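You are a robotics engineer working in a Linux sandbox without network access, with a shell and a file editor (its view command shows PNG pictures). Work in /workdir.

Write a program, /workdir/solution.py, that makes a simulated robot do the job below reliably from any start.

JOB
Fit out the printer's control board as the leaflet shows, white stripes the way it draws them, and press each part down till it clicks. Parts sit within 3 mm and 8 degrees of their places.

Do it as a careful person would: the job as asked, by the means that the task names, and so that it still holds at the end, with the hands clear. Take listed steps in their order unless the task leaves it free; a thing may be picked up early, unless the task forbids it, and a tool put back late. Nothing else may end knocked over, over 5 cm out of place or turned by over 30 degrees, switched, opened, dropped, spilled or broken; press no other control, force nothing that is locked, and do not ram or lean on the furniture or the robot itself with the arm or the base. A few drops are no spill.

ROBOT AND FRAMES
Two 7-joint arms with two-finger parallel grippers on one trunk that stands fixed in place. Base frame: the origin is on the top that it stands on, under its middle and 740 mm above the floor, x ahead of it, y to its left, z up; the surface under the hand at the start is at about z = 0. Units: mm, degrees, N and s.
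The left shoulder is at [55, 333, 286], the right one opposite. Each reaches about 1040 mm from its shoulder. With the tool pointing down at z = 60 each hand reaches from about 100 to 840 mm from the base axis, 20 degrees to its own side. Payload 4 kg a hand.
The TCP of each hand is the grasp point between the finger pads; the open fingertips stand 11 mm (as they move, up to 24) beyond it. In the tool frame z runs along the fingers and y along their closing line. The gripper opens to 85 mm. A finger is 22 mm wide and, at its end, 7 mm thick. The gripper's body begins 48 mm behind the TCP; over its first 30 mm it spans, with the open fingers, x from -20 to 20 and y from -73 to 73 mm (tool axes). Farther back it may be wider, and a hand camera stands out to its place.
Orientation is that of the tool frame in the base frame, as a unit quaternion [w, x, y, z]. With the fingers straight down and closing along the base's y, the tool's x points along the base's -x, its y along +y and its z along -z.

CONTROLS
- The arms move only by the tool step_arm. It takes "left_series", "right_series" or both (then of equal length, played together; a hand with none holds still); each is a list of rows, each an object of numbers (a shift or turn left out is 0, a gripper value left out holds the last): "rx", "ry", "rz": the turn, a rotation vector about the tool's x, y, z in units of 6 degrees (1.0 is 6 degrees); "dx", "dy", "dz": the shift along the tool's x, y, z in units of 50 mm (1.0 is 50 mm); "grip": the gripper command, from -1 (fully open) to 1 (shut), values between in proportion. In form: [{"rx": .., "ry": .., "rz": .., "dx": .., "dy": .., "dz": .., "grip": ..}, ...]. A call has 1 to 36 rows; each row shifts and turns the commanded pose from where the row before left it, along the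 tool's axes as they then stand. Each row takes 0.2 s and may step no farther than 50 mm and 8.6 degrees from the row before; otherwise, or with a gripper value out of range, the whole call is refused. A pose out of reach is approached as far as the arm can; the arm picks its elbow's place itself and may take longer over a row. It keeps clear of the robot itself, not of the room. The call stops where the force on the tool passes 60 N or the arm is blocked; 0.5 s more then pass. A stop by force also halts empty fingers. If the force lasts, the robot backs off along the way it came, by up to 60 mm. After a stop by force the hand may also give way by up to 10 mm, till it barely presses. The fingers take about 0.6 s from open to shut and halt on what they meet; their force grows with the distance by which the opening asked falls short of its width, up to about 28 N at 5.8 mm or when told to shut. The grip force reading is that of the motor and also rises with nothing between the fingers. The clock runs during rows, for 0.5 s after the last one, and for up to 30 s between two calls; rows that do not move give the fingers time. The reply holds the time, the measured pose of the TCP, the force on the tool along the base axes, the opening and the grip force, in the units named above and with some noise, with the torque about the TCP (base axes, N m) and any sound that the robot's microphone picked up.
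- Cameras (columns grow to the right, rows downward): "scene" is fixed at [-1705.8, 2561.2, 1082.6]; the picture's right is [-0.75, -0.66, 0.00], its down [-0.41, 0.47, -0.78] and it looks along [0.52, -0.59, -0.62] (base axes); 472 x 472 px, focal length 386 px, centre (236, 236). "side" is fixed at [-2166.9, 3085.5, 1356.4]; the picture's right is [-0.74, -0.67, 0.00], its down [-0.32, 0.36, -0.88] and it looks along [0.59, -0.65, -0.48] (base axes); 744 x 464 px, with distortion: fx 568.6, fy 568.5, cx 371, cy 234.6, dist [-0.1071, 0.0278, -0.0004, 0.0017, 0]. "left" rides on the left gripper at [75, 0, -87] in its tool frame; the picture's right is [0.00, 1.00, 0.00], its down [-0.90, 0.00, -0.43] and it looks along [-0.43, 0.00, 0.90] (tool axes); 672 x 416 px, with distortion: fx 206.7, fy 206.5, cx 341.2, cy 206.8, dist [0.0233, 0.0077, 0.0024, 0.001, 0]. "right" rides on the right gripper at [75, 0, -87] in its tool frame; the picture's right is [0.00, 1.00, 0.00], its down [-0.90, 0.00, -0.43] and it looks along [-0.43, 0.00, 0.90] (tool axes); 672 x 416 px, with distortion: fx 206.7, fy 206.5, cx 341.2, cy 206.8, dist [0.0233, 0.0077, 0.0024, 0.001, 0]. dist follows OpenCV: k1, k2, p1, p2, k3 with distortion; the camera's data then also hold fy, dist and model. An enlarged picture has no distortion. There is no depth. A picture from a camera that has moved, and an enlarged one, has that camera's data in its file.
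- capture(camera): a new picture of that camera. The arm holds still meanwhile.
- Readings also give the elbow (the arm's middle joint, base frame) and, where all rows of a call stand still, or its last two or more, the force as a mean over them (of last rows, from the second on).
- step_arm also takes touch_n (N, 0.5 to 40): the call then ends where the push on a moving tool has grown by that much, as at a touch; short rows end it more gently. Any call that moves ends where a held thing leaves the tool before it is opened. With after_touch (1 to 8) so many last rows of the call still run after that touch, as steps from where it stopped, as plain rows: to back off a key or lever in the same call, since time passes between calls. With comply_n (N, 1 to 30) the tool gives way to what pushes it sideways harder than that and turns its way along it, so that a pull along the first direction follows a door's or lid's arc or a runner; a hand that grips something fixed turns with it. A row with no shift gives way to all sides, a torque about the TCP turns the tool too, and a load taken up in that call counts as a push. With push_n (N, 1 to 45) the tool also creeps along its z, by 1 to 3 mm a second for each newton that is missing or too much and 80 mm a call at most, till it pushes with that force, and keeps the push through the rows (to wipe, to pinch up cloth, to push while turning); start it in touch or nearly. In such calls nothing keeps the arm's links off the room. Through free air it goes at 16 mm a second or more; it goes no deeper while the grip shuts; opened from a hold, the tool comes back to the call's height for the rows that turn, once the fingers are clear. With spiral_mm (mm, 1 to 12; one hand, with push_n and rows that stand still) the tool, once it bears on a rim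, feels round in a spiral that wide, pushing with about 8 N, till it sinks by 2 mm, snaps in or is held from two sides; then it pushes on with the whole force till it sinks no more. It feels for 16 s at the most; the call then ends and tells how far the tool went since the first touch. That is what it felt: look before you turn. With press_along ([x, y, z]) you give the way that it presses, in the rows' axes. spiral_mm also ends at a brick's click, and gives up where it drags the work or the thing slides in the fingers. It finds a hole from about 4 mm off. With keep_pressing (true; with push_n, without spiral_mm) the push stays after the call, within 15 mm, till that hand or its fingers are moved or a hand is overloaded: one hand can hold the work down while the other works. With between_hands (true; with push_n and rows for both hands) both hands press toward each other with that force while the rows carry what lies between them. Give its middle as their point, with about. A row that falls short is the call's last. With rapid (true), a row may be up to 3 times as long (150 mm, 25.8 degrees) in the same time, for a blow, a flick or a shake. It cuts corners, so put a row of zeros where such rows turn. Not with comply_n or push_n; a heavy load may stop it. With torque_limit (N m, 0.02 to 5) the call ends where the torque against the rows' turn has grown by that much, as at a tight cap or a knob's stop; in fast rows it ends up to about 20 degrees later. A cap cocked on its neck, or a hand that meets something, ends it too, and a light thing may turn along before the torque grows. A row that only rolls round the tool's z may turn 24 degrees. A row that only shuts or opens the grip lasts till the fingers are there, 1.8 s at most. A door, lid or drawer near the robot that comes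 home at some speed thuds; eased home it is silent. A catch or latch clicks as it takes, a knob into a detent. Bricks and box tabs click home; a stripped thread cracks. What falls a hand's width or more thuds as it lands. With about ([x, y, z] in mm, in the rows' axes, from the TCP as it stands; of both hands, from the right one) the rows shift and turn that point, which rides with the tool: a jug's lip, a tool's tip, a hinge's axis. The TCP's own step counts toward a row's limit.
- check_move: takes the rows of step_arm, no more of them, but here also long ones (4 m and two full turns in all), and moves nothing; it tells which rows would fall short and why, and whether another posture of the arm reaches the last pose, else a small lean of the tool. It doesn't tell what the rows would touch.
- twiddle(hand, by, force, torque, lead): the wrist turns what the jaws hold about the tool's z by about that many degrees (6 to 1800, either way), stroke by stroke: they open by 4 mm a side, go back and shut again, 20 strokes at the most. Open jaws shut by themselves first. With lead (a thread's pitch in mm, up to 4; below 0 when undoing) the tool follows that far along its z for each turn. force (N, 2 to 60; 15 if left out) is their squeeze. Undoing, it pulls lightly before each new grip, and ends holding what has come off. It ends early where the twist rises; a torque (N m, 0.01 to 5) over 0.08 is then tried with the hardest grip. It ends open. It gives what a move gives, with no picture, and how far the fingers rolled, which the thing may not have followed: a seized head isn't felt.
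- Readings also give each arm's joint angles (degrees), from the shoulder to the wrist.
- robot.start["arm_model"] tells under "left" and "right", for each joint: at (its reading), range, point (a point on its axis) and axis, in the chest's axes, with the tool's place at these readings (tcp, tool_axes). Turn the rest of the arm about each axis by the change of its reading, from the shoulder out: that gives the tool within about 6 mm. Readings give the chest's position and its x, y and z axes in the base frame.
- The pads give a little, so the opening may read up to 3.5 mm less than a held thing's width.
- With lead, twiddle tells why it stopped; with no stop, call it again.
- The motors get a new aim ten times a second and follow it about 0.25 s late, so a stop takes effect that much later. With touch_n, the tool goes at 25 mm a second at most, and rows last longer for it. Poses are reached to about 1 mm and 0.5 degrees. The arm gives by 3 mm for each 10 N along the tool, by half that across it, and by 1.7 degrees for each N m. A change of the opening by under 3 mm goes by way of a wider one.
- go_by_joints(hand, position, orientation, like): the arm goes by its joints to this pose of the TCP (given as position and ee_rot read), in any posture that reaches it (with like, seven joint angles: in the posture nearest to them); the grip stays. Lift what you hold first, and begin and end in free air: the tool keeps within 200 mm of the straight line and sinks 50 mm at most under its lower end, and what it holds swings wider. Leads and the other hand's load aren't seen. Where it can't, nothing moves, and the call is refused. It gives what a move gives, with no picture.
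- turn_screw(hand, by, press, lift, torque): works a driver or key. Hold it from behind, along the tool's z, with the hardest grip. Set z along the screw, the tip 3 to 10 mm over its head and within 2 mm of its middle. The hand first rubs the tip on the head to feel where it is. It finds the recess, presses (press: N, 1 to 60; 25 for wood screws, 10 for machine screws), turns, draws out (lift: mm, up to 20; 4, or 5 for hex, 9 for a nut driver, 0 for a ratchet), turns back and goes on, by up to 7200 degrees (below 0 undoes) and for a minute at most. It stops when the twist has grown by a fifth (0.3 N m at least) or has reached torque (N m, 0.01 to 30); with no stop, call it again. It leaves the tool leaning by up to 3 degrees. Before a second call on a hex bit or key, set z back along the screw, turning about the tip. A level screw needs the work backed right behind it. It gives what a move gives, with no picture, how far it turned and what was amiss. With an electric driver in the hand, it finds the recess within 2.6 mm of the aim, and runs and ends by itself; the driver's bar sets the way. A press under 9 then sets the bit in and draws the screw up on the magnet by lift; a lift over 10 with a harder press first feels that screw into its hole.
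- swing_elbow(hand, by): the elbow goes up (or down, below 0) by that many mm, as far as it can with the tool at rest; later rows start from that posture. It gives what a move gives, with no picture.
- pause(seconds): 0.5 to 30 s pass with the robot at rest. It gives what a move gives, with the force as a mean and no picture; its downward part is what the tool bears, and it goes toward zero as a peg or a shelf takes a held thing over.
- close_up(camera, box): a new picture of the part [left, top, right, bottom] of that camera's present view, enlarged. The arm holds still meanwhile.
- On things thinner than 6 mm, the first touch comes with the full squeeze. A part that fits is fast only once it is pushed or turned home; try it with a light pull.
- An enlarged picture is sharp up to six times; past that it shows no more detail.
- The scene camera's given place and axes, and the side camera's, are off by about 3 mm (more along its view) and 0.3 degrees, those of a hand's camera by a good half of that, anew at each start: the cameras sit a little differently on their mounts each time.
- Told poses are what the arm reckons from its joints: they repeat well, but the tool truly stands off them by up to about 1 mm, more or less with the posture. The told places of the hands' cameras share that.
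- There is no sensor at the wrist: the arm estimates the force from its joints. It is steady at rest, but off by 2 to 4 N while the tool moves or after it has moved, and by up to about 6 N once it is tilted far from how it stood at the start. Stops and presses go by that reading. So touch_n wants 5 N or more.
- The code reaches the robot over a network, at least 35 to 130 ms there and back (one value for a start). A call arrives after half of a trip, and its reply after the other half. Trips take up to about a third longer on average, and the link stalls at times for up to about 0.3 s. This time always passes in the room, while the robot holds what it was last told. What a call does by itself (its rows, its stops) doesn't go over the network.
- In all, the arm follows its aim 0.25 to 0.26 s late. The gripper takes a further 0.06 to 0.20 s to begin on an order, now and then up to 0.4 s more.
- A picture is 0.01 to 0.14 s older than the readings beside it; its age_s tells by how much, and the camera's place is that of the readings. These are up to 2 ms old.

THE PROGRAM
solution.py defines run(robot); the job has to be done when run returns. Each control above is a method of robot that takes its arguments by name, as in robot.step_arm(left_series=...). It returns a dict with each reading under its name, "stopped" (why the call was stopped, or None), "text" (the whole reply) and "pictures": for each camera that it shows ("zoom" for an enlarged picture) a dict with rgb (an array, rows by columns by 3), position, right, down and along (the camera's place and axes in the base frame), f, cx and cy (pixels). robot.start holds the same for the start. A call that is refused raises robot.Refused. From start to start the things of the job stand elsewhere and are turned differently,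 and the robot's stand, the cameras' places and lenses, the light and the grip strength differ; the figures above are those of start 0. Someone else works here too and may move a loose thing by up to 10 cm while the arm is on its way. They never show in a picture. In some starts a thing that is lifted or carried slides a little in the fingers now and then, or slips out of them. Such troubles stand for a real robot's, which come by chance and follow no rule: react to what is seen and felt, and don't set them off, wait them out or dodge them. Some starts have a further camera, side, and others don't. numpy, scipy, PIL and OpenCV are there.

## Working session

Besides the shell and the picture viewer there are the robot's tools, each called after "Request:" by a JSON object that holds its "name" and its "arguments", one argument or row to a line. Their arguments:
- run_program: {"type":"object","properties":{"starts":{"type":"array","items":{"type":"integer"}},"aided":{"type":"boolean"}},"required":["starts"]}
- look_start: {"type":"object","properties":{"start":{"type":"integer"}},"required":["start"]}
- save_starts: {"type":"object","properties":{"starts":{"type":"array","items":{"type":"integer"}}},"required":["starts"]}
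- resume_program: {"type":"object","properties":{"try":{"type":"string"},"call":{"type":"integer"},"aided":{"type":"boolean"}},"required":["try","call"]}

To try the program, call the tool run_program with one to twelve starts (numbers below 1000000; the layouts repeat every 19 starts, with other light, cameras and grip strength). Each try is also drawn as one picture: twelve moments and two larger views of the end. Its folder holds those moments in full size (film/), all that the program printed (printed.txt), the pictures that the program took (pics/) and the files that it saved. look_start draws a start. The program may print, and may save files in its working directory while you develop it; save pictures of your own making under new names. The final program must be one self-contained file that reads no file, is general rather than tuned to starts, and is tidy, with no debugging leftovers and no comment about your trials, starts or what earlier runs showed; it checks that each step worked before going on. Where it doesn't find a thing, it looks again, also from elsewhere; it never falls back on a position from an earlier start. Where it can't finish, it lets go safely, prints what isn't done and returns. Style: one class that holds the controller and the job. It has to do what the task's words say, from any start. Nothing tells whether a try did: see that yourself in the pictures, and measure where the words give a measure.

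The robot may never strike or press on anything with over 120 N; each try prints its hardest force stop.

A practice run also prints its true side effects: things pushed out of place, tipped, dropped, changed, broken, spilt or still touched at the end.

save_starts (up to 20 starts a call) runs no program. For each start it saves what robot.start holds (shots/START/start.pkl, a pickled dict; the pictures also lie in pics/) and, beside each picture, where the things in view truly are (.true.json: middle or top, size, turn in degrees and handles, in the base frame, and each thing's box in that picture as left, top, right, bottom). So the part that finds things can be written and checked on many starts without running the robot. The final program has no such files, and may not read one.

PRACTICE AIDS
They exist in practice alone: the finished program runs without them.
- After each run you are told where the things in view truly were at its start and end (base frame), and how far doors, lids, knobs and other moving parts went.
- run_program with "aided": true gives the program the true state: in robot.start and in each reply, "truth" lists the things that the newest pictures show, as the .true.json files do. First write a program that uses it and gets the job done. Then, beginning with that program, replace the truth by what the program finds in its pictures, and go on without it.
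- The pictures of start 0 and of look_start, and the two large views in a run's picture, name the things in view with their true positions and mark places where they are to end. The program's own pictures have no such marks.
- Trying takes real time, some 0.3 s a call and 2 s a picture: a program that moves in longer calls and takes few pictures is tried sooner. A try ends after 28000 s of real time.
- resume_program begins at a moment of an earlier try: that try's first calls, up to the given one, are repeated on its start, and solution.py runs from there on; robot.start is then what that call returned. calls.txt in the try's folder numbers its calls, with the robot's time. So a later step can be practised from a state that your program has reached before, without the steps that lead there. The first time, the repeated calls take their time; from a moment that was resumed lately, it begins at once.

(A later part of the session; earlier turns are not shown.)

```bash
cd /workdir && cat src/n_sight.py src/o_survey.py src/p_plan.py
```

```text
    # -------------------------------------------------------------- looking

    def calibrate(self, hand):
        """Finds how the camera truly sits on its mount from where it sees the open finger pads."""
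        half, tip, tool = 42.6, fingertip(85.2), self.tool(hand)
        edges = np.array([[(11, half + 1, tip - 2.1), (11, half + 6, tip - 2.1)], [(-6, half, tip), (6, half, tip)]]
                         + [[(11, half + y, tip - 7), (11, half + y, tip - 23)] for y in (2.15, 7.25)])
        pads = [edges * (1, side, 1) + (-0.87, 0, 0.35) for side in (-1, 1)]
        self.mount_error[hand] = pose()
        views = [self.look_at(hand, carry(tool, pad.mean((0, 1)) + 22 * (CORNERS - 0.5))) for pad in pads]
        offset = np.zeros(3)
        for step in (0.8, 0.25, 0.06):
            offsets = offset + step * np.array(list(itertools.product(range(-7, 8), repeat=3)))
            support = sum(line_support(view, carry(view.tool, pad + offsets[:, None, None]), max(1, 5 * step)).sum(1)
                          for view, pad in zip(views, pads))
            offset = offsets[support.argmax()]
        self.mount_error[hand] = pose(-offset)


    def explain(self, view, without=()):
        """Adds to a view how well the known scene, but for some parts, explains each pixel."""
        view.tones = tones_of(view, self.anchors[view.hand])
        view.usual, limits = share(view.tones, 'bench'), {} if self.board is None else bare_board(view, self.board)
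        for shape, frame in self.trays + ([] if self.board is None else [(self.board_model(), self.board)]):
            for paint in set(shape.paints):
                covered = silhouette(view, shape, frame, 1.5, np.array(shape.paints) == paint)
                view.usual = np.maximum(view.usual, covered * share(view.tones, paint) * limits.get(paint, 1))
            rims = silhouette(view, shape, frame, 1.5, (shape.high - shape.low)[:, :2].min(1) < 5)
            shaded = rims | silhouette(view, shape, frame, 7) & ~silhouette(view, shape, frame, 0)
            view.usual = np.maximum(view.usual, shaded * share(view.tones, 'black'))
        view.occluders = [(finger_model(view.gap), view.tool)]
        view.occluders += [(self.fixtures[name].shape, pose()) for name in ('columns', 'mast')]
        others, load = [part for part in self.parts if part.frame is not None and part not in without], self.held[view.hand]
        view.occluders += [(part.kind.solid, part.frame) for part in others if not part.fitted]
        if load and load.part not in without:
            view.occluders.append((load.part.kind.solid, view.tool @ load.hold))
        for shape, frame in view.occluders:
            view.usual[silhouette(view, shape, frame, 1.0)] = np.nan
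        view.occluders += [(part.kind.solid, part.frame) for part in others if part.fitted]
        view.ground = cv2.warpPerspective(self.ground.astype(np.uint8), plan_to_picture(view, 0), view.usual.shape[::-1]) > 0
        return view

    def tall_things(self):
        return [(thing.shape, thing.frame) for name, thing in self.fixtures.items() if name in ('columns', 'mast', 'tall')]

    def views_of(self, views, point, margin):
        """The views that show a point."""
        return [view for view in views if inside(view, project(view, point), margin)
                and not hidden(view, point[None], self.tall_things())[0]]

    def board_model(self):
        """The board with the parts fitted so far."""
        boxes = list(BOARD.boxes)
        for part in self.parts:
            for paint, low, high, radius in part.kind.looks.boxes if part.fitted else ():
                ends = carry(part.seat @ part.turned, [low, high])
                if high[2] > 0:
                    boxes.append((paint_of(paint, part.colour), ends.min(0), ends.max(0), radius))
        return model(boxes)

    def place_board(self, frame):
        self.board = frame
        for part in self.parts:
            if part.fitted:
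                part.frame = frame @ part.seat @ part.turned

    def find_flat(self, views, shape, colour=''):
        """The pose of a big thing that stands flat on the bench, or None."""
        found = [(1.0, None)]
        for frame, match in locate(views, shape, colour):
            frame, support = refine(self.views_of(views, frame[:3, 3], -100), shape, frame, (6, 6, 0.5, 0.2, 0.2, 4), (7, 5, 3, 2))
            found.append((match + support + 0.1 if support > 0.25 else 0, frame))
        return max(found, key=lambda one: one[0])[1]

    def overviews(self):
        """Pictures of the whole bench from above; each time from slightly other places."""
        views, (x, shift) = [], SURVEY_SHIFTS[self.surveys % len(SURVEY_SHIFTS)]
        self.surveys += 1
        for hand in (self.working, OTHER[self.working]) if self.anchors else HANDS[::-1]:
            self.use(hand)
            first = len(views)
            for y, yaw in SURVEY_STATIONS[hand]:
                if any(self.travel(hand, pose((x, y + shift + 75 * np.sign(yaw), z), turn(Z, yaw) @ DOWN)) for z in (430, 380, 320)):
                    if self.gap(hand) < WIDE_OPEN - 3:
                        self.set_gap(hand, WIDE_OPEN)
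                    if hand not in self.anchors and len(views) == first:
                        self.calibrate(hand)
                    views += [self.zoom(hand, (left, top, left + 220, top + 136)) for left in (131, 331) for top in (0, 112)]
            self.anchors.setdefault(hand, anchor_colours(views[first:]))
        return views

    def read_bench(self, views):
        """Finds the board, the trays and all else that stands on the bench, and forgets parts that have gone."""
        for view in views:
            self.explain(view, self.parts)
        board = self.find_flat(views, self.board_model())
        if board is not None:
            self.place_board(board)
        self.trays = [(shape, frame) for shape in TRAYS for frame in [self.find_flat(views, shape)] if frame is not None]
        for part in self.parts:
            if part.kind_name == 'fan bridge' and not part.fitted:
                part.frame = self.find_flat(views, part.kind.looks, part.colour)
            elif part.frame is not None and not part.fitted:
                if max((paint_match(view, part.kind.looks, part.frame, part.colour)[0]
                        for view in self.views_of(views, part.frame[:3, 3], 15)), default=0) < -0.1:
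                    part.frame = None
        for view in views:
            self.explain(view)

        def strange_at(height):
            return np.fmin.reduce([plan_of(view, 1 - view.usual, height) for view in views])

        self.places, strange = np.stack(np.meshgrid(PLAN_X, PLAN_Y, 6.0), -1)[:, :, 0], strange_at(6)
        for shape, frame in self.scenery():
            floor, rim = (PCB_TOP, 8) if shape is BOARD else (4, 0)
            within = (abs(carry(inverse(frame), self.places)[..., :2]) < shape.size[:2] / 2 - rim).all(-1)
            strange[within] = np.fmax.reduce([strange_at(floor + lift)[within] for lift in (3, 9, 16)])
            self.places[within, 2] = floor + 8
        bare = np.nan_to_num(np.fmax.reduce([plan_of(view, share(view.tones, 'bench'), 0) for view in views]))
        top, wall = bench_outline(bare > 0.5)
        unknown = np.where(np.isnan(strange), (PLAN_X > 450) & (PLAN_Y < -400)[:, None], strange > 0.45) & top
        big = opened(ndimage.binary_fill_holes(ndimage.binary_closing(opened(unknown, 5), iterations=2)), 56)
        self.fixtures.pop('unseen', None)
        self.fixtures['wall'] = fixture([box('', 200, 4000, 0, 1200, 100, 1000)], 8.0, wall)
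        heights = big_heights(big, (strange_at(90) > 0.45) & top, self.board)
        self.fixtures['tall'] = fixture(boxes_over(heights), 2.0)
        self.ground = top & ~ndimage.binary_dilation(heights > 0)
        self.blobs = unknown & self.ground
        self.bare = self.ground & np.isfinite(strange)
        self.mark_clutter()

    def mark_clutter(self):
        """Takes the known parts out of the plan of unexplained blobs, and keeps clear of the rest."""
        for part in self.parts:
            if part.frame is not None:
                near = abs(carry(inverse(part.frame), self.places[self.blobs]) - part.kind.solid.middle)
                self.blobs[self.blobs] = (near > part.kind.solid.size / 2 + 7).any(-1)
        clutter = opened(self.blobs, 5) & (self.places[..., 2] < PCB_TOP)
        heights = np.maximum.reduce([14 * clutter, 24 * opened(clutter, 12), 60 * opened(clutter, 28), 110 * opened(clutter, 44)])
        self.fixtures['clutter'] = fixture(boxes_over(heights), 0.5)

    def suspects(self):
        """The blobs that may be parts: the place of each, and how unlike a part it is."""
        density = cv2.GaussianBlur(self.blobs.astype(np.float32), (0, 0), 5 / CELL)
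        patches = ndimage.label(self.blobs)[0]
        sizes, found = np.append(0, np.bincount(patches.ravel())[1:]) * CELL ** 2, []
        while density.max() > 0.2:
            row, column = np.unravel_index(density.argmax(), density.shape)
            size = sizes[patches[max(0, row - 3):row + 4, max(0, column - 3):column + 4]].max()
            found.append(Record(point=self.places[row, column], doubt=(size > 1500) + 4 * max(0, 0.5 - density.max())
                                + 1.5 * self.litter[row, column]))
            cv2.circle(density, (int(column), int(row)), int(22 / CELL), 0, -1)
        return found

    def survey(self):
        """Looks the bench over, and then closely at its blobs till every part is found."""
        self.read_bench(self.overviews())
        spots, last = self.suspects(), np.array([400, 1000, 0]) if self.lost_at is None else self.lost_at
        for _ in range(8 + 2 * sum(part.frame is None for part in self.parts)):
            missing = [part for part in self.parts if part.frame is None or part.merit < PLAIN]
            spots = [spot for spot in spots if self.blobs[np.linalg.norm(self.places - spot.point, axis=2) < 7].any()]
            if not missing or not spots:
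                break
            spots.sort(key=lambda spot: np.linalg.norm(spot.point - last) + 1500 * spot.doubt
                       + 1500 * any(np.linalg.norm(spot.point - other) < 15 for other in self.no_parts))
            last = spots.pop(0).point
            if self.examine(last, missing):
                self.mark_clutter()
            else:
                self.no_parts.append(last)
        if all(part.frame is not None for part in self.parts):
            self.litter = ndimage.maximum_filter(self.blobs & (self.places[..., 2] < PCB_TOP), 5)

    # -------------------------------------------------------------- looking closely

    def go_and_see(self, point, eyes, distance):
        """Brings a hand's camera to where it sees a point well, and from another side than these eyes did."""
        axes = [turn(Z, yaw) @ DOWN @ turn(Y, lean) for yaw in range(0, 360, 30) for lean in (-12, 10, 30, 50)]
        tools = np.array([pose(point - rotation @ (10, 0, distance + more), rotation) for more in (0, 50) for rotation in axes])
        sights = (tools @ self.mount['left'])[:, :3, 3] - point
        costs = abs(np.degrees(np.arccos(unit(sights)[:, 2])) - 32) / 12 + np.linalg.norm(sights, axis=1) / 30
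        for eye in eyes:
            costs += 6 * (unit(sights) @ unit(eye - point) > 0.8)
        for shape, frame in self.tall_things() + self.scenery() + [
                (part.kind.solid, part.frame) for part in self.parts if part.frame is not None]:
            costs += 3 * (cast(shape, carry(inverse(frame), point + 20 * unit(sights)), sights @ frame[:3, :3])[0] < 1)
        choices = []
        for hand in HANDS:
            options, awkward = postures(self.arms[hand], tools)
            awkward += abs(options - self.joints(hand)).max(2) / 80
            best = options[np.arange(len(tools)), awkward.argmin(1)]
            room = clearance(self.arm_bodies(hand, best, self.gap(hand)), self.obstacles())
            choices += [(cost, hand, k) for k, cost in enumerate(costs + awkward.min(1) + 2 * (hand != self.working))
                        if room[k] > 5 and np.isfinite(cost)]
        for _, hand, k in sorted(choices)[:4]:
            self.use(hand)
            if self.travel(hand, tools[k]):
                return hand
        return None

    def settle(self, kind, frame, eye, span, leaning=False):
        """Slides a part's pose along the line of sight till it rests on what is under it; if leaning, on a floor."""
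        ray = unit(carry(frame, kind.looks.middle) - eye)
        frames = np.array([shifted(frame, ray * step) for step in np.arange(-span, span, 0.2)])
        things = self.scenery() + [(self.fixtures['bench'].shape, pose())]
        things += [(other.kind.solid, other.frame) for other in self.parts if other.fitted and not leaning]
        under = [solids(model([one for one in shape.boxes if not leaning or min(np.subtract(one[2], one[1])[:2]) > 50]), place, 0.0)
                 for shape, place in things]
        room = clearance(solids(kind.solid, frames, 0.0), together(under), 1.0)
        sunk = np.argmax(np.append(room, -9) < -2)
        free = np.flatnonzero(room[:sunk] > 0)
        return frames[max(free.max(initial=0), sunk - 14)] if 0 < sunk < len(frames) else frame

    def identify(self, view, point, parts):
        """Which of some parts lies near a point in a view, and how: all answers, the best first."""
        eye, blob, pixel = view.pose[:3, 3], blob_near(view, point), pixel_size(view, point)
        if not blob.any():
            return []
        if blob.sum() * pixel ** 2 < 1.5 * max(np.sort(part.kind.looks.size)[1:].prod() for part in parts):
            ray = rays_through(view, ndimage.center_of_mass(blob)[::-1])
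            point = eye + ray * (point[2] - eye[2]) / ray[2]
        unexplained = evidence(1.0, view.usual[blob]).sum() * pixel ** 2
        shown = {paint: (evidence(share(view.tones[blob], paint), view.usual[blob]) > 0.5).sum() * pixel ** 2
                 for paint in {'black', *(part.colour for part in self.parts)}}
        guesses, answers = [], []
        for name, kind in KINDS.items():
            rivals = sorted((part for part in self.parts if part.kind is kind and (part in parts or not part.sure)),
                            key=lambda part: -shown[part.colour])
            if not any(part in parts for part in rivals):
                continue
            sure = all(shown[rivals[0].colour] > 2 * shown[other.colour] + 3 for other in rivals[1:])
            part = next(part for part in rivals if sure or part in parts)
            if shown[part.colour] + shown['black'] * ('black' in kind.looks.paints) > 15:
                guesses += [Record(part=part, frame=frame, merit=speaking, sure=sure)
                            for frame, speaking in likely_poses(view, point, kind, part.colour, 6)]

        cut_off = blob[[0, -1]].any() or blob[:, [0, -1]].any()

        def looks_right(guess, frame):
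            return sum(paint_match(view, guess.part.kind.looks, frame, guess.part.colour, unexplained))

        def answer(guess, frame, reach, flat=False, leaning=False):
            kind = guess.part.kind
            freedom = (3, 3, 0.7, 0.3, 0.3, 8) if flat else (3, 3, 3, 8, 8, 8)
            frame, support = refine([view], kind.looks, self.settle(kind, frame, eye, 25, leaning), freedom,
                                    np.geomspace(reach, 0.4, 5), view.occluders + self.scenery())
            colours, shades = paint_match(view, kind.looks, frame, guess.part.colour, unexplained)
            merit = (support + colours) / 2 - 0.06 * cut_off - 0.1 * (shown[guess.part.colour] < 4)
            answers.append(Record(part=guess.part, frame=frame, sure=guess.sure, leaning=leaning, support=support,
                                  merit=merit, rank=merit + 0.4 * shades + 0.03 * flat))
            answers.sort(key=lambda one: -one.rank)

        guesses.sort(key=lambda guess: -guess.merit)
        for guess in guesses[:8]:
            if guess.merit > 0.7 * guesses[0].merit:
                answer(guess, guess.frame, 2.5)
        for part in parts:
            if part.last is not None and np.linalg.norm(part.last[:3, 3] - point) < 20:
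                answer(Record(part=part, sure=True), part.last, 2.5)
        for _ in range(3):
            for one in answers[:3]:
                if one.merit > 0.3 and apart(one.frame, laid_flat(one.part.kind, one.frame))[1] > 5:
                    answer(one, one.frame, 1.5, leaning=True)
            if not answers or answers[0].merit < 0.45:
                break
            best, kind = answers[0], answers[0].part.kind
            for flat, frame in ((True, laid_flat(kind, best.frame)), (False, best.frame)):
                for other in sorted(look_alikes(kind, frame), key=lambda other: -looks_right(best, other))[:4 if flat else 2]:
                    answer(best, other, 1.5, flat)
            for axis in (X, -X, Y, -Y):
                middle = carry(best.frame, kind.body.middle)
                answer(best, pose(middle, turn(axis, 12)) @ shifted(best.frame, -middle), 1.5, leaning=best.leaning)
            if answers[0].rank < best.rank + 0.04:
                break
        return answers

    def examine(self, point, parts):
        """Looks closely at a place, from several sides if need be. Tells whether one of some parts lies there."""
        eyes, size = [], max(70, min(1.5 * part.kind.looks.size.max() for part in parts))
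        for attempt in range(3):
            hand = self.go_and_see(point, eyes, size + 20)
            if hand is None:
                return False
            view = self.explain(self.look_at(hand, point + size * (CORNERS - 0.5) * (1, 1, 0.3)), parts)
            eyes.append(view.pose[:3, 3])
            answers = self.identify(view, point, parts)
            if not answers or answers[0].merit < 0.45:
                return False
            best = answers[0]
            rival = best.part.merit if best.part in parts and best.part.frame is not None else 0
            if best.merit > max(rival, PLAIN - 0.04 * attempt) and (best.sure or attempt):
                if best.part not in parts:
                    twin = next(part for part in parts if part.kind is best.part.kind)
                    twin.frame, twin.sure, twin.merit = best.part.frame, False, best.part.merit
                flat = apart(best.frame, laid_flat(best.part.kind, best.frame))[1] < 5
                best.part.frame = self.settle(best.part.kind, best.frame, eyes[-1], 5, not flat)
                best.part.sure, best.part.merit = best.sure, best.merit
                return True
        return False

    # -------------------------------------------------------------- choosing a hold

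    @staticmethod
    def way_out(tools):
        """The direction in which open fingers come to and leave a part: between the vertical and their own."""
        closing = tools[..., :3, 1]
        return unit(unit(Z - closing[..., 2:] * closing) - tools[..., :3, 2])

    def backed_off(self, tools, distance):
        tools = tools.copy()
        tools[..., :3, 3] += distance * self.way_out(tools)
        return tools

    def finger_costs(self, tools, widths, obstacles, play=PLAY):
        """For tool poses at a part, what their lean and lack of room cost; inf where the hand doesn't fit."""
        lean = np.degrees(np.arccos(np.clip(-tools[:, 2, 2], -1, 1)))
        costs = np.where(lean < MOST_LEAN, np.square(lean / 55), np.inf)
        for width, distance in itertools.product(np.unique(widths), (0, 8, 20, HOVER)):
            some = np.flatnonzero(np.isfinite(costs) & (widths == width))
            room = clearance(self.hand_bodies(self.backed_off(tools[some], distance), width, play), obstacles, 2.5)
            costs[some] += np.where(room < 0.4, np.inf, 0.1 * np.square(2.5 - room))
        return costs

    def arm_costs(self, hand, tools, obstacles):
        """For tool poses at a part, how awkward the arm is there and just above; inf where it can't be."""
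        costs = np.zeros(len(tools))
        for distance in (0, HOVER):
            options, awkward = postures(self.arms[hand], self.backed_off(tools, distance))
            best = options[np.arange(len(tools)), awkward.argmin(1)]
            room = clearance(self.links(hand, best), obstacles)
            costs = np.maximum(costs, np.where(room < 0, np.inf, awkward.min(1)))
        return costs

    def reach_costs(self, part, frame):
        """The cost of each grasp of a part that stands at a pose: a row for each hand."""
        ways, obstacles = part.kind.grasps, self.obstacles(without=[part])
        tools = frame @ ways.tools
        costs = np.tile(self.finger_costs(tools, ways.widths, obstacles), (len(HANDS), 1))
        some = np.flatnonzero(np.isfinite(costs[0]))
        for row, hand in zip(costs, HANDS) if len(some) else ():
            row[some] += self.arm_costs(hand, tools[some], obstacles)
        return costs

    def free_spots(self, part, near):
        """Some places on the bare bench with room for a part, those near a point and the board first."""
        radius = np.linalg.norm(part.kind.solid.size) / 2 + 12
        room = np.minimum(ndimage.distance_transform_edt(self.bare & ~self.blobs) * CELL - radius,
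                          ndimage.distance_transform_edt(self.ground) * CELL - radius - 30)
        spots = (self.places * (1, 1, 0))[::8, ::8][room[::8, ::8] > 0]
        patch = model([box('', 1.6 * radius, 1.6 * radius, 9, 30)])
        spots = spots[clearance(solids(patch, [pose(spot) for spot in spots], 0.0), self.obstacles(without=[part])) > 7.9]
        chosen = []
        for spot in sorted(spots, key=lambda spot: np.linalg.norm(spot - near) + np.linalg.norm(spot - self.board[:3, 3])):
            if len(chosen) < 20 and all(np.linalg.norm(spot - other) > 70 for other in chosen):
                chosen.append(spot)
        return np.reshape(chosen, (-1, 3))

    def stages(self, part, near):
        """Poses on the bench at which a part may be set down: each with its own cost and that of each grasp there."""
        ways, spots, yaws = part.kind.grasps, self.free_spots(part, near), range(0, 360, 30)
        if not len(spots):
            return []
        axes = np.array([turn(Z, yaw) @ DOWN @ turn(Y, lean) for yaw in yaws for lean in range(-60, 61, 15)])
        tools = np.array([pose(spot + 14 * Z - rotation @ (0, 0, 18), rotation) for spot in spots for rotation in axes])
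        bench = self.fixtures.pop('bench')
        obstacles, self.fixtures['bench'] = self.obstacles(without=[part]), bench
        room = np.minimum(*(clearance(self.hand_bodies(self.backed_off(tools, distance), ways.widths.max(), PLAY),
                                      obstacles, 20.0) for distance in (0, HOVER)))
        table = np.array([self.arm_costs(hand, tools, obstacles) + np.where(room < 8, np.inf, 1 - room / 20) for hand in HANDS])
        table = table.reshape(len(HANDS), len(spots), len(axes)).transpose(1, 0, 2).astype(np.float32)
        far = (np.linalg.norm(spots - near, axis=1) + np.linalg.norm(spots - self.board[:3, 3], axis=1)) / 500
        found = []
        for rest, wobble in part.kind.rests:
            fingers = self.finger_costs(rest @ ways.tools, ways.widths, solids(bench.shape, pose(), bench.margin))
            some = np.flatnonzero(np.isfinite(fingers))
            for yaw in yaws if len(some) else ():
                frame = pose(rotation=turn(Z, yaw)) @ rest
                nearest = ((frame @ ways.tools[some])[:, :3, :3].reshape(-1, 9) @ axes.reshape(-1, 9).T).argmax(1)
                found.append(Record(frames=np.array([shifted(frame, spot) for spot in spots]), own=wobble + far, grasps=some,
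                                    costs=table[..., nearest] + fingers[some].astype(np.float32)))
        return found

    def plan(self, part, first, near, seat=True):
        """The best next move of a part, or None. first is what each grasp costs to begin with.

        A move goes to the part's seat, if seat allows it, or to the bench, where the part is turned over or taken anew.
        """
        ways = part.kind.grasps
        seated = np.array([self.reach_costs(part, self.board @ part.seat @ same) for same in part.kind.turns])
        onward = seated.min(0) + ways.costs
        first = first + part.shunned + [[0.4 * (hand != self.working)] for hand in HANDS]
        penalty, now = STAGE_COST * (1 + part.staged / 2), onward + (0 if seat else np.inf)
        targets = np.zeros((*first.shape, 4, 4))
        if not (first + now).min() < (first + ways.costs).min() + onward.min() + penalty:
            for stage in 3 * self.stages(part, near):
                worth = (stage.costs + onward[:, stage.grasps]).min((1, 2)) + stage.own + penalty
                total = stage.costs + worth[:, None, None] + ways.costs[stage.grasps]
                rows, columns = np.nonzero(total.min(0) < now[:, stage.grasps])
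                now[rows, stage.grasps[columns]] = total.min(0)[rows, columns]
                targets[rows, stage.grasps[columns]] = stage.frames[total.argmin(0)[rows, columns]]
                onward = np.minimum(onward, now)
        row, grasp = np.unravel_index((first + now).argmin(), first.shape)
        move = Record(hand=HANDS[row], grasp=grasp, cost=(first + now)[row, grasp],
                      stage=targets[row, grasp] if targets[row, grasp].any() else None,
                      turned=part.kind.turns[seated[:, row, grasp].argmin()])
        return move if np.isfinite(move.cost) else None

    @staticmethod
    def shun(part, hand, tool):
        """Makes grasps of a part that are turned like this tool pose (in the part's frame) dearer for a hand."""
        alike = np.einsum('nij,ij->n', part.kind.grasps.tools[:, :3, :3], tool[:3, :3]) > 2.8
        part.shunned = part.shunned + np.outer([2.0 * (one == hand) + 0.5 for one in HANDS], alike)
```

```bash
cd /workdir && cat src/q_hands.py src/r_job.py dev/z_run.py
```

```text
    # -------------------------------------------------------------- checking from close by

    def view_of(self, hand, part, frame):
        """A close picture of where a part should be."""
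        looks = part.kind.looks
        return self.explain(self.look_at(hand, carry(frame, looks.middle + (looks.size + 14) * (CORNERS - 0.5))), [part])

    def sight(self, hand, part, frame, reach=2.5):
        """Fits the pose of a part that lies within reach of a pose to a new picture. Gives the pose and how firm the fit is."""
        kind, view = part.kind, self.view_of(hand, part, frame)
        occluders, answers = view.occluders + self.scenery(), []

        def answer(start, flat):
            if flat and apart(start, laid_flat(kind, start))[1] > 12:
                return
            start = self.settle(kind, laid_flat(kind, start), view.pose[:3, 3], 4) if flat else start
            result = refine([view], kind.looks, start, (2, 2, 0.3, 0.2, 0.2, 5) if flat else (2, 2, 2, 5, 5, 5),
                            np.geomspace(reach, 0.4, 5), occluders)[0]
            answers.append(Record(frame=result if flat else self.settle(kind, result, view.pose[:3, 3], 5, True), flat=flat,
                                  firm=firmness(view, kind.looks, result, occluders),
                                  colours=paint_match(view, kind.looks, result, part.colour)[0]))

        answer(frame, True)
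        if not answers or answers[0].firm < 0.8:
            answer(frame, False)
            answer(answers[-1].frame, True)
        best = max(answers, key=lambda one: one.firm + 0.12 * one.flat)
        stripe = stripe_turn(view, kind, best.frame)
        if stripe is not None and apart(stripe, pose())[1] > 1:
            answer(best.frame @ stripe, best.flat)
            best = answers[-1]
        best.stripe_seen = stripe is not None
        return best

    def look_again(self, part):
        """Forgets where a part lay, and looks for it at that place."""
        self.lost_at, part.last, part.frame = carry(part.frame, part.kind.looks.middle), part.frame, None
        self.examine(self.lost_at, [part])

    def still_held(self, hand):
        """Tells whether the fingers still hold something, and takes the part for lost if they don't."""
        load = self.held[hand]
        if load and self.gap(hand) < 0.3 * load.gap:
            x, y, _ = carry(self.tool(hand) @ load.hold, load.part.kind.looks.middle)
            self.lost_at = self.places[abs(PLAN_Y - y).argmin(), abs(PLAN_X - x).argmin()]
            self.held[hand], self.dropped = None, True
        return self.held[hand] is not None

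    def check_hold(self, hand):
        """Sees how the held part sits in the fingers. Tells whether it is the part and the hold that were reckoned with."""
        if not self.still_held(hand):
            return False
        load = self.held[hand]
        part, kind, before = load.part, load.part.kind, load.hold
        view = self.view_of(hand, part, self.tool(hand) @ before)
        hold, load.firm = fit_in_fingers(view, kind, part.colour, load.taken)
        load.known = load.firm > 0.4
        if not load.known:
            return False
        shown = max((other for other in self.parts if other.kind is kind and not other.fitted),
                    key=lambda other: own_colour(view, kind.looks, view.tool @ hold, other.colour) + 0.25 * (other is part))
        if shown is not part:
            part.frame, shown.frame, load.part = shown.frame, None, shown
        stripe = stripe_turn(view, kind, view.tool @ hold)
        load.hold, load.stripe_seen = (hold, load.stripe_seen) if stripe is None else (hold @ stripe, True)
        if apart(load.taken, load.hold)[0] > 1 or apart(load.taken, load.hold)[1] > 1:
            load.taken = load.hold
        distance, turned = apart(before, load.hold)
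        return shown is part and distance < 4 and turned < 8

    def check_board(self, hand, point, size):
        """Fits the board's pose to a picture of the patch round a point. Tells whether the board is still there."""
        fitted = [part for part in self.parts if part.fitted]
        view = self.explain(self.look_at(hand, point + size * (CORNERS - 0.5) * (1, 1, 0)), fitted)
        frame, support = refine([view], self.board_model(), self.board, (2, 2, 0.5, 0.1, 0.1, 0.7), (3, 2, 1.5, 1, 0.6), view.occluders)
        if support > 0.45:
            self.place_board(pose(frame[:3, 3], aligning(frame[:3, 2], Z) @ frame[:3, :3]))
        return support > 0.45

    def find_board(self, hand):
        """Looks for the board from higher up, after it has been moved."""
        for _ in range(2):
            self.slide(hand, self.backed_off(self.aim[hand], 70))
            column, row = project(self.camera(hand, self.tool(hand)), self.board[:3, 3]).clip((210, 130), (462, 286))
            view = self.explain(self.zoom(hand, (column - 210, row - 130, column + 210, row + 130)))
            frame = self.find_flat([view], self.board_model())
            if frame is not None:
                self.place_board(frame)
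                return True
        return False

    # -------------------------------------------------------------- picking up and setting down

    def pick(self, part):
        """Takes a part up in a hold that leads on to its seat."""
        move = self.plan(part, self.reach_costs(part, part.frame), part.frame[:3, 3])
        if move is None:
            self.nudge(part)
            self.look_again(part)
            return
        hand, grasp, width = move.hand, part.kind.grasps.tools[move.grasp], part.kind.grasps.widths[move.grasp]
        planned, hover = part.frame, self.backed_off(part.frame @ grasp, HOVER)
        self.use(hand)
        self.set_gap(hand, width + PLAY)
        if not self.travel(hand, hover):
            self.shun(part, hand, grasp)
            return
        stripe_seen = False
        for distance, pace, reach in ((18, 10, 2.5), (0, 3, 1.2)):
            seen = self.sight(hand, part, part.frame, reach)
            stripe_seen |= seen.stripe_seen
            gone = seen.firm < (0.4 if seen.colours > 0.3 else 0.58)
            part.frame = part.frame if gone else seen.frame
            off, turned = apart(planned, part.frame)
            if gone or off > 4 or turned > 8:
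                self.slide(hand, hover)
                if gone:
                    self.look_again(part)
                return
            target = self.backed_off(part.frame @ grasp, distance)
            above = lowest(target, fingertip_corners(width)) - lowest(part.frame, part.kind.solid.corners)
            if not self.slide(hand, shifted(target, -(above + 0.7) * (above < 1.2) * Z), pace, touch_n=8):
                break
        if apart(part.frame @ grasp, self.tool(hand))[0] < 3 and self.take(hand, part, width, stripe_seen):
            return
        self.slide(hand, self.backed_off(self.aim[hand], HOVER), 10)
        self.shun(part, hand, grasp)
        self.look_again(part)

    def take(self, hand, part, width, stripe_seen):
        """Shuts the fingers on a part and lifts it. Tells whether they met it."""
        self.set_gap(hand, 0)
        if not -4.5 < self.gap(hand) - width < 2.5:
            self.set_gap(hand, width + PLAY)
            return False
        hold = squeezed(part.kind, inverse(self.tool(hand)) @ part.frame)
        self.held[hand] = Record(part=part, hold=hold, taken=hold, width=width, gap=self.gap(hand), origin=part.frame,
                                 known=True, firm=1.0, stripe_seen=stripe_seen, misses=0)
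        part.frame, part.merit = None, 1.0
        if self.slide(hand, shifted(self.aim[hand], 8 * Z), 4):
            self.slide(hand, self.backed_off(self.aim[hand], HOVER - 8), 10)
        self.check_hold(hand)
        return True

    def let_go(self, hand):
        """Takes the push off a part that has been set down, opens the fingers and draws them out."""
        load, here = self.held[hand], self.tool(hand)
        load.part.frame = here @ load.hold
        self.slide(hand, shifted(here, (self.aim[hand][:3, 3] - here[:3, 3]).clip(-0.8, 0.8)), 2)
        self.set_gap(hand, load.width + PLAY)
        self.held[hand] = None
        self.slide(hand, self.backed_off(self.aim[hand], 12), 4)
        self.slide(hand, self.backed_off(self.aim[hand], HOVER - 12), 12)

    def set_down(self, hand, frame):
        """Sets the held part down on the bench at a pose, and sees how it has come to rest."""
        load = self.held[hand]
        part, known = load.part, load.known
        if not self.travel(hand, self.backed_off(frame @ inverse(load.hold), HOVER)):
            self.shun(part, hand, inverse(load.hold))
            load.misses += 1
            return
        if known and not self.check_hold(hand):
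            return
        target = frame @ inverse(load.hold)
        if self.slide(hand, shifted(target, (6 if known else 25) * Z), 10):
            self.slide(hand, shifted(target, -(1.5 if known else 15) * Z), 1.5, touch_n=6)
        if self.still_held(hand):
            self.let_go(hand)
            seen = self.sight(hand, part, frame)
            part.frame, part.staged = seen.frame, part.staged + 1
            if seen.firm < 0.6 or not known:
                self.look_again(part)

    def put_aside(self, hand):
        """Sets the held part down at a free place, lying as it lay before."""
        load = self.held[hand]
        rest = laid_flat(load.part.kind, load.origin)
        places = [shifted(rest, spot - (*rest[:2, 3], lowest(rest, load.part.kind.solid.corners)))
                  for spot in self.free_spots(load.part, self.tool(hand)[:3, 3])[:6]] + [load.origin]
        self.set_down(hand, places[load.misses % len(places)])

    # -------------------------------------------------------------- fitting

    def deliver(self, hand):
        """Brings the held part to its seat or, where this hold doesn't serve, to the bench."""
        load, here = self.held[hand], self.tool(hand)[:3, 3]
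        part, tools, held = load.part, load.part.kind.grasps.tools, inverse(load.hold)
        unlike = np.linalg.norm(tools[:, :3, 3] - held[:3, 3], axis=1) + 25 * np.linalg.norm(tools[:, :3, :3] - held[:3, :3], axis=(1, 2))
        unlike -= unlike.min()
        first = np.where(np.outer([one == hand for one in HANDS], unlike < 2), unlike, np.inf)
        move = self.plan(part, first, here, seat=load.misses < 2) if load.known and load.misses < 5 else None
        if move is None:
            self.put_aside(hand)
        elif move.stage is not None:
            self.set_down(hand, move.stage)
        else:
            self.insert(hand, move.turned)

    def insert(self, hand, turned):
        """Lines the held part up over its seat by sight, presses it down till it clicks, and lets it go."""
        load = self.held[hand]
        part, entry = load.part, load.part.kind.entry

        def over_seat(height):
            return shifted(self.board @ part.seat @ turned @ inverse(load.hold), height * Z)

        hover = self.backed_off(over_seat(entry + 6), HOVER - 10)
        if not self.travel(hand, hover):
            load.misses += 1
            return
        if not self.check_board(hand, self.board[:3, 3] + PCB_TOP * Z, 200):
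            load.misses += not self.find_board(hand)
            return
        if not self.check_hold(hand):
            return
        clicked, height = False, math.inf
        if (load.stripe_seen and self.slide(hand, over_seat(entry + 5), 10, touch_n=10) and self.check_hold(hand)
                and self.check_board(hand, carry(self.board, part.seat[:3, 3]), 110 + 0.5 * part.kind.body.size[0])):
            self.slide(hand, over_seat(entry + 2), 2)
            clicked = self.press_in(hand, over_seat(0), entry)
            height = self.tool(hand)[2, 3] - over_seat(0)[2, 3]
        if not self.still_held(hand):
            return
        if clicked or height < entry - 1.5:
            self.let_go(hand)
            part.turned = turned
            self.check_seat(hand, part, clicked)
        else:
            load.misses += 1
            if self.slide(hand, over_seat(entry + 5), 4):
                self.slide(hand, hover)

    def press_in(self, hand, seated, entry):
        """Presses the held part down, and feels round for the way in if it doesn't go. Tells whether it clicked."""
        self.sounds.clear()
        for depth in (entry - 7, min(entry - 11, -4), -8):
            if not self.slide(hand, shifted(seated, depth * Z), 2) or 'snap' in self.sounds or self.force(hand)[2] > 14:
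                break
        if 'snap' not in self.sounds and self.still_held(hand):
            self.slide(hand, self.tool(hand), 4)
            self.state = self.heed(self.robot.step_arm(
                **{hand + '_series': [{'dz': 0.0}] * 3}, push_n=22, spiral_mm=2.5, press_along=(-self.tool(hand)[2, :3]).tolist()))
            self.aim[hand] = self.tool(hand)
        return self.sounds[-1:] == ['snap']

    def tips_over(self, part, top, shift):
        """Brings shut fingertips over a point on a part's top, with room to move on by a shift.

        Gives the hand and the pose at which it touches that point, or None twice.
        """
        axes = [self.board[:3, :3] @ turn(Z, yaw) @ DOWN @ turn(Y, lean) for yaw in range(0, 360, 30) for lean in range(-45, 46, 15)]
        tools = np.array([pose(top - rotation @ (-np.sign(rotation[2, 0].round(3)) * PAD_WIDTH / 2, 0, fingertip(0)), rotation)
                          for rotation in axes])
        obstacles, shut, choices = self.obstacles(without=[part]), np.zeros(len(tools)), []
        fingers = 4 * np.maximum(*(self.finger_costs(pose(by) @ tools, shut, obstacles, 0) for by in (0 * Z, shift)))
        for hand in HANDS:
            costs = fingers + self.arm_costs(hand, tools, obstacles) + [apart(tool, self.tool(hand))[1] / 180 for tool in tools]
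            choices += [(cost + (hand != self.working), hand, k) for k, cost in enumerate(costs) if np.isfinite(cost)]
        for _, hand, k in sorted(choices)[:3]:
            self.use(hand)
            self.set_gap(hand, 0)
            if self.travel(hand, self.backed_off(tools[k], HOVER - 10)):
                self.slide(hand, shifted(tools[k], 7 * Z), 10, touch_n=10)
                return hand, tools[k]
        return None, None

    def tips_away(self, hand):
        self.slide(hand, shifted(self.tool(hand), 7 * Z), 4)
        self.slide(hand, self.backed_off(self.aim[hand], HOVER - 10))

    def nudge(self, part):
        """Draws a part that the fingers can't get round to a freer place, with their shut tips on its top."""
        part.nudged += 1
        solid, obstacles, choices = part.kind.solid, self.obstacles(without=[part]), []
        top = carry(part.frame, part.kind.body.middle)
        top = top + (100 - cast(solid, carry(inverse(part.frame), top + 100 * Z), -part.frame[2:3, :3])[0][0]) * Z
        for way in (turn(Z, yaw)[:, 0] for yaw in range(0, 360, 30)):
            room = clearance(solids(solid, [shifted(part.frame, step * way + 2.5 * Z) for step in range(0, 25, 3)], 0.0), obstacles)
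            length = 3 * (np.argmin(np.append(room >= min(0, room[0] - 0.3), False)) - 1)
            if length > 5:
                cost = (self.reach_costs(part, shifted(part.frame, length * way)) + part.kind.grasps.costs).min()
                choices.append((min(cost, 20) - length / 10 + 0.5 * part.nudged * self.random.normal(), length * way))
        for _, shift in sorted(choices, key=lambda choice: choice[0])[:3]:
            hand, tool = self.tips_over(part, top, shift)
            if hand:
                self.slide(hand, shifted(tool, -3 * Z), 2, touch_n=8)
                self.slide(hand, shifted(self.aim[hand], shift), 3)
                self.tips_away(hand)
                self.set_gap(hand, 40)
                part.frame = shifted(part.frame, shift / 2)
                return

    def press_home(self, part):
        """Presses a part that stands in its seat down with the shut fingertips. Tells whether it clicked."""
        hand, tool = self.tips_over(part, carry(part.frame, part.kind.solid.high[:, 2].max() * Z), -4 * Z)
        if hand is None:
            return False
        self.sounds.clear()
        for depth in (7, 11, 15, 19):
            if not self.slide(hand, shifted(tool, -depth * Z), 2) or 'snap' in self.sounds or self.force(hand)[2] > 30:
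                break
        self.tips_away(hand)
        return self.sounds[-1:] == ['snap']

    def check_seat(self, hand, part, clicked):
        """Sees whether a part that has been let go sits in its place, and presses it home if it hasn't just clicked."""
        seat, looks = self.board @ part.seat @ part.turned, part.kind.looks
        clicked, before, part.fitted = clicked and self.sounds[-1:] != ['pop'], part.fitted, False
        view = self.view_of(hand, part, seat)
        occluders = view.occluders + self.scenery()
        frames = [refine([view], looks, shifted(seat, height * Z), (1, 1, 1, 2, 2, 2), (1.5, 1, 0.6, 0.4), occluders)[0]
                  for height in (0, 2, 4)[:1 if clicked else 3]]
        part.frame = max(frames, key=lambda frame: firmness(view, looks, frame, occluders))
        offset, firm = part.frame[:3, 3] - seat[:3, 3], firmness(view, looks, part.frame, occluders)
        in_place = np.linalg.norm(offset[:2]) < 2 and apart(seat, part.frame)[1] < 7 and firm > (0.25 if clicked else 0.5)
        if in_place and (clicked or self.press_home(part) or before):
            part.fitted, part.frame = True, seat
        elif firm < 0.5:
            self.look_again(part)

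    # -------------------------------------------------------------- the job

    def fit(self, part):
        """Gets one part into its seat, whatever state it is found in. Tells whether that worked."""
        surveys = self.surveys
        for _ in range(30):
            if part.fitted or part.nudged > 8 or self.surveys > surveys + 3 and part.frame is None and not self.held[self.working]:
                break
            if self.still_held(self.working):
                self.deliver(self.working)
            elif part.frame is None or self.board is None:
                self.find(part)
            else:
                self.pick(part)
        return part.fitted

    def find(self, part):
        """Looks for a part where it was dropped, and else over the whole bench."""
        dropped, self.dropped = self.dropped, False
        if dropped:
            self.set_gap(self.working, 40)
        if not (dropped and self.examine(self.lost_at, [part])):
            self.survey()

    def review(self):
        """After something was heard to come loose: looks at each fitted part that isn't covered, and presses it down again."""
        self.loosened = False
        for part in [part for part in self.parts if part.fitted]:
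            point = carry(part.frame, part.kind.solid.high[:, 2].max() * Z)
            covered = any(cast(other.kind.solid, carry(inverse(other.frame), point), Z[None])[0][0] < 60
                          for other in self.parts if other.fitted and other is not part)
            hand = None if covered else self.go_and_see(point, [], 70 + part.kind.looks.size.max())
            if hand and self.check_board(hand, point, 200):
                self.check_seat(hand, part, False)

    def work(self):
        """Takes the leaflet's steps in their order, as far as they succeed."""
        for hand in HANDS:
            x, y, _ = self.tool(hand)[:3, 3]
            self.slide(hand, pose((min(x, 420), y, 360), DOWN), 40)
        self.survey()
        for _ in range(2 * len(self.parts)):
            waiting = [part for part in self.parts if not part.fitted]
            if not waiting or not self.fit(waiting[0]):
                break
            if self.loosened:
                self.review()

    def clear_up(self):
        """Puts down what is still held, and takes both hands out of the way."""
        for hand in HANDS:
            for _ in range(5):
                if self.still_held(hand):
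                    self.put_aside(hand)
        for hand in HANDS:
            self.park(hand)


def run(robot):
    fitter = BoardFitter(robot)
    for stage in (fitter.work, fitter.clear_up):
        try:
            stage()
        except Exception as trouble:
            print(f'Had to break off: {trouble!r}')
    left = [part.name for part in fitter.parts if not part.fitted]
    print('Not fitted: ' + ', '.join(left) + '.' if left else 'All parts are fitted and have clicked.')
```

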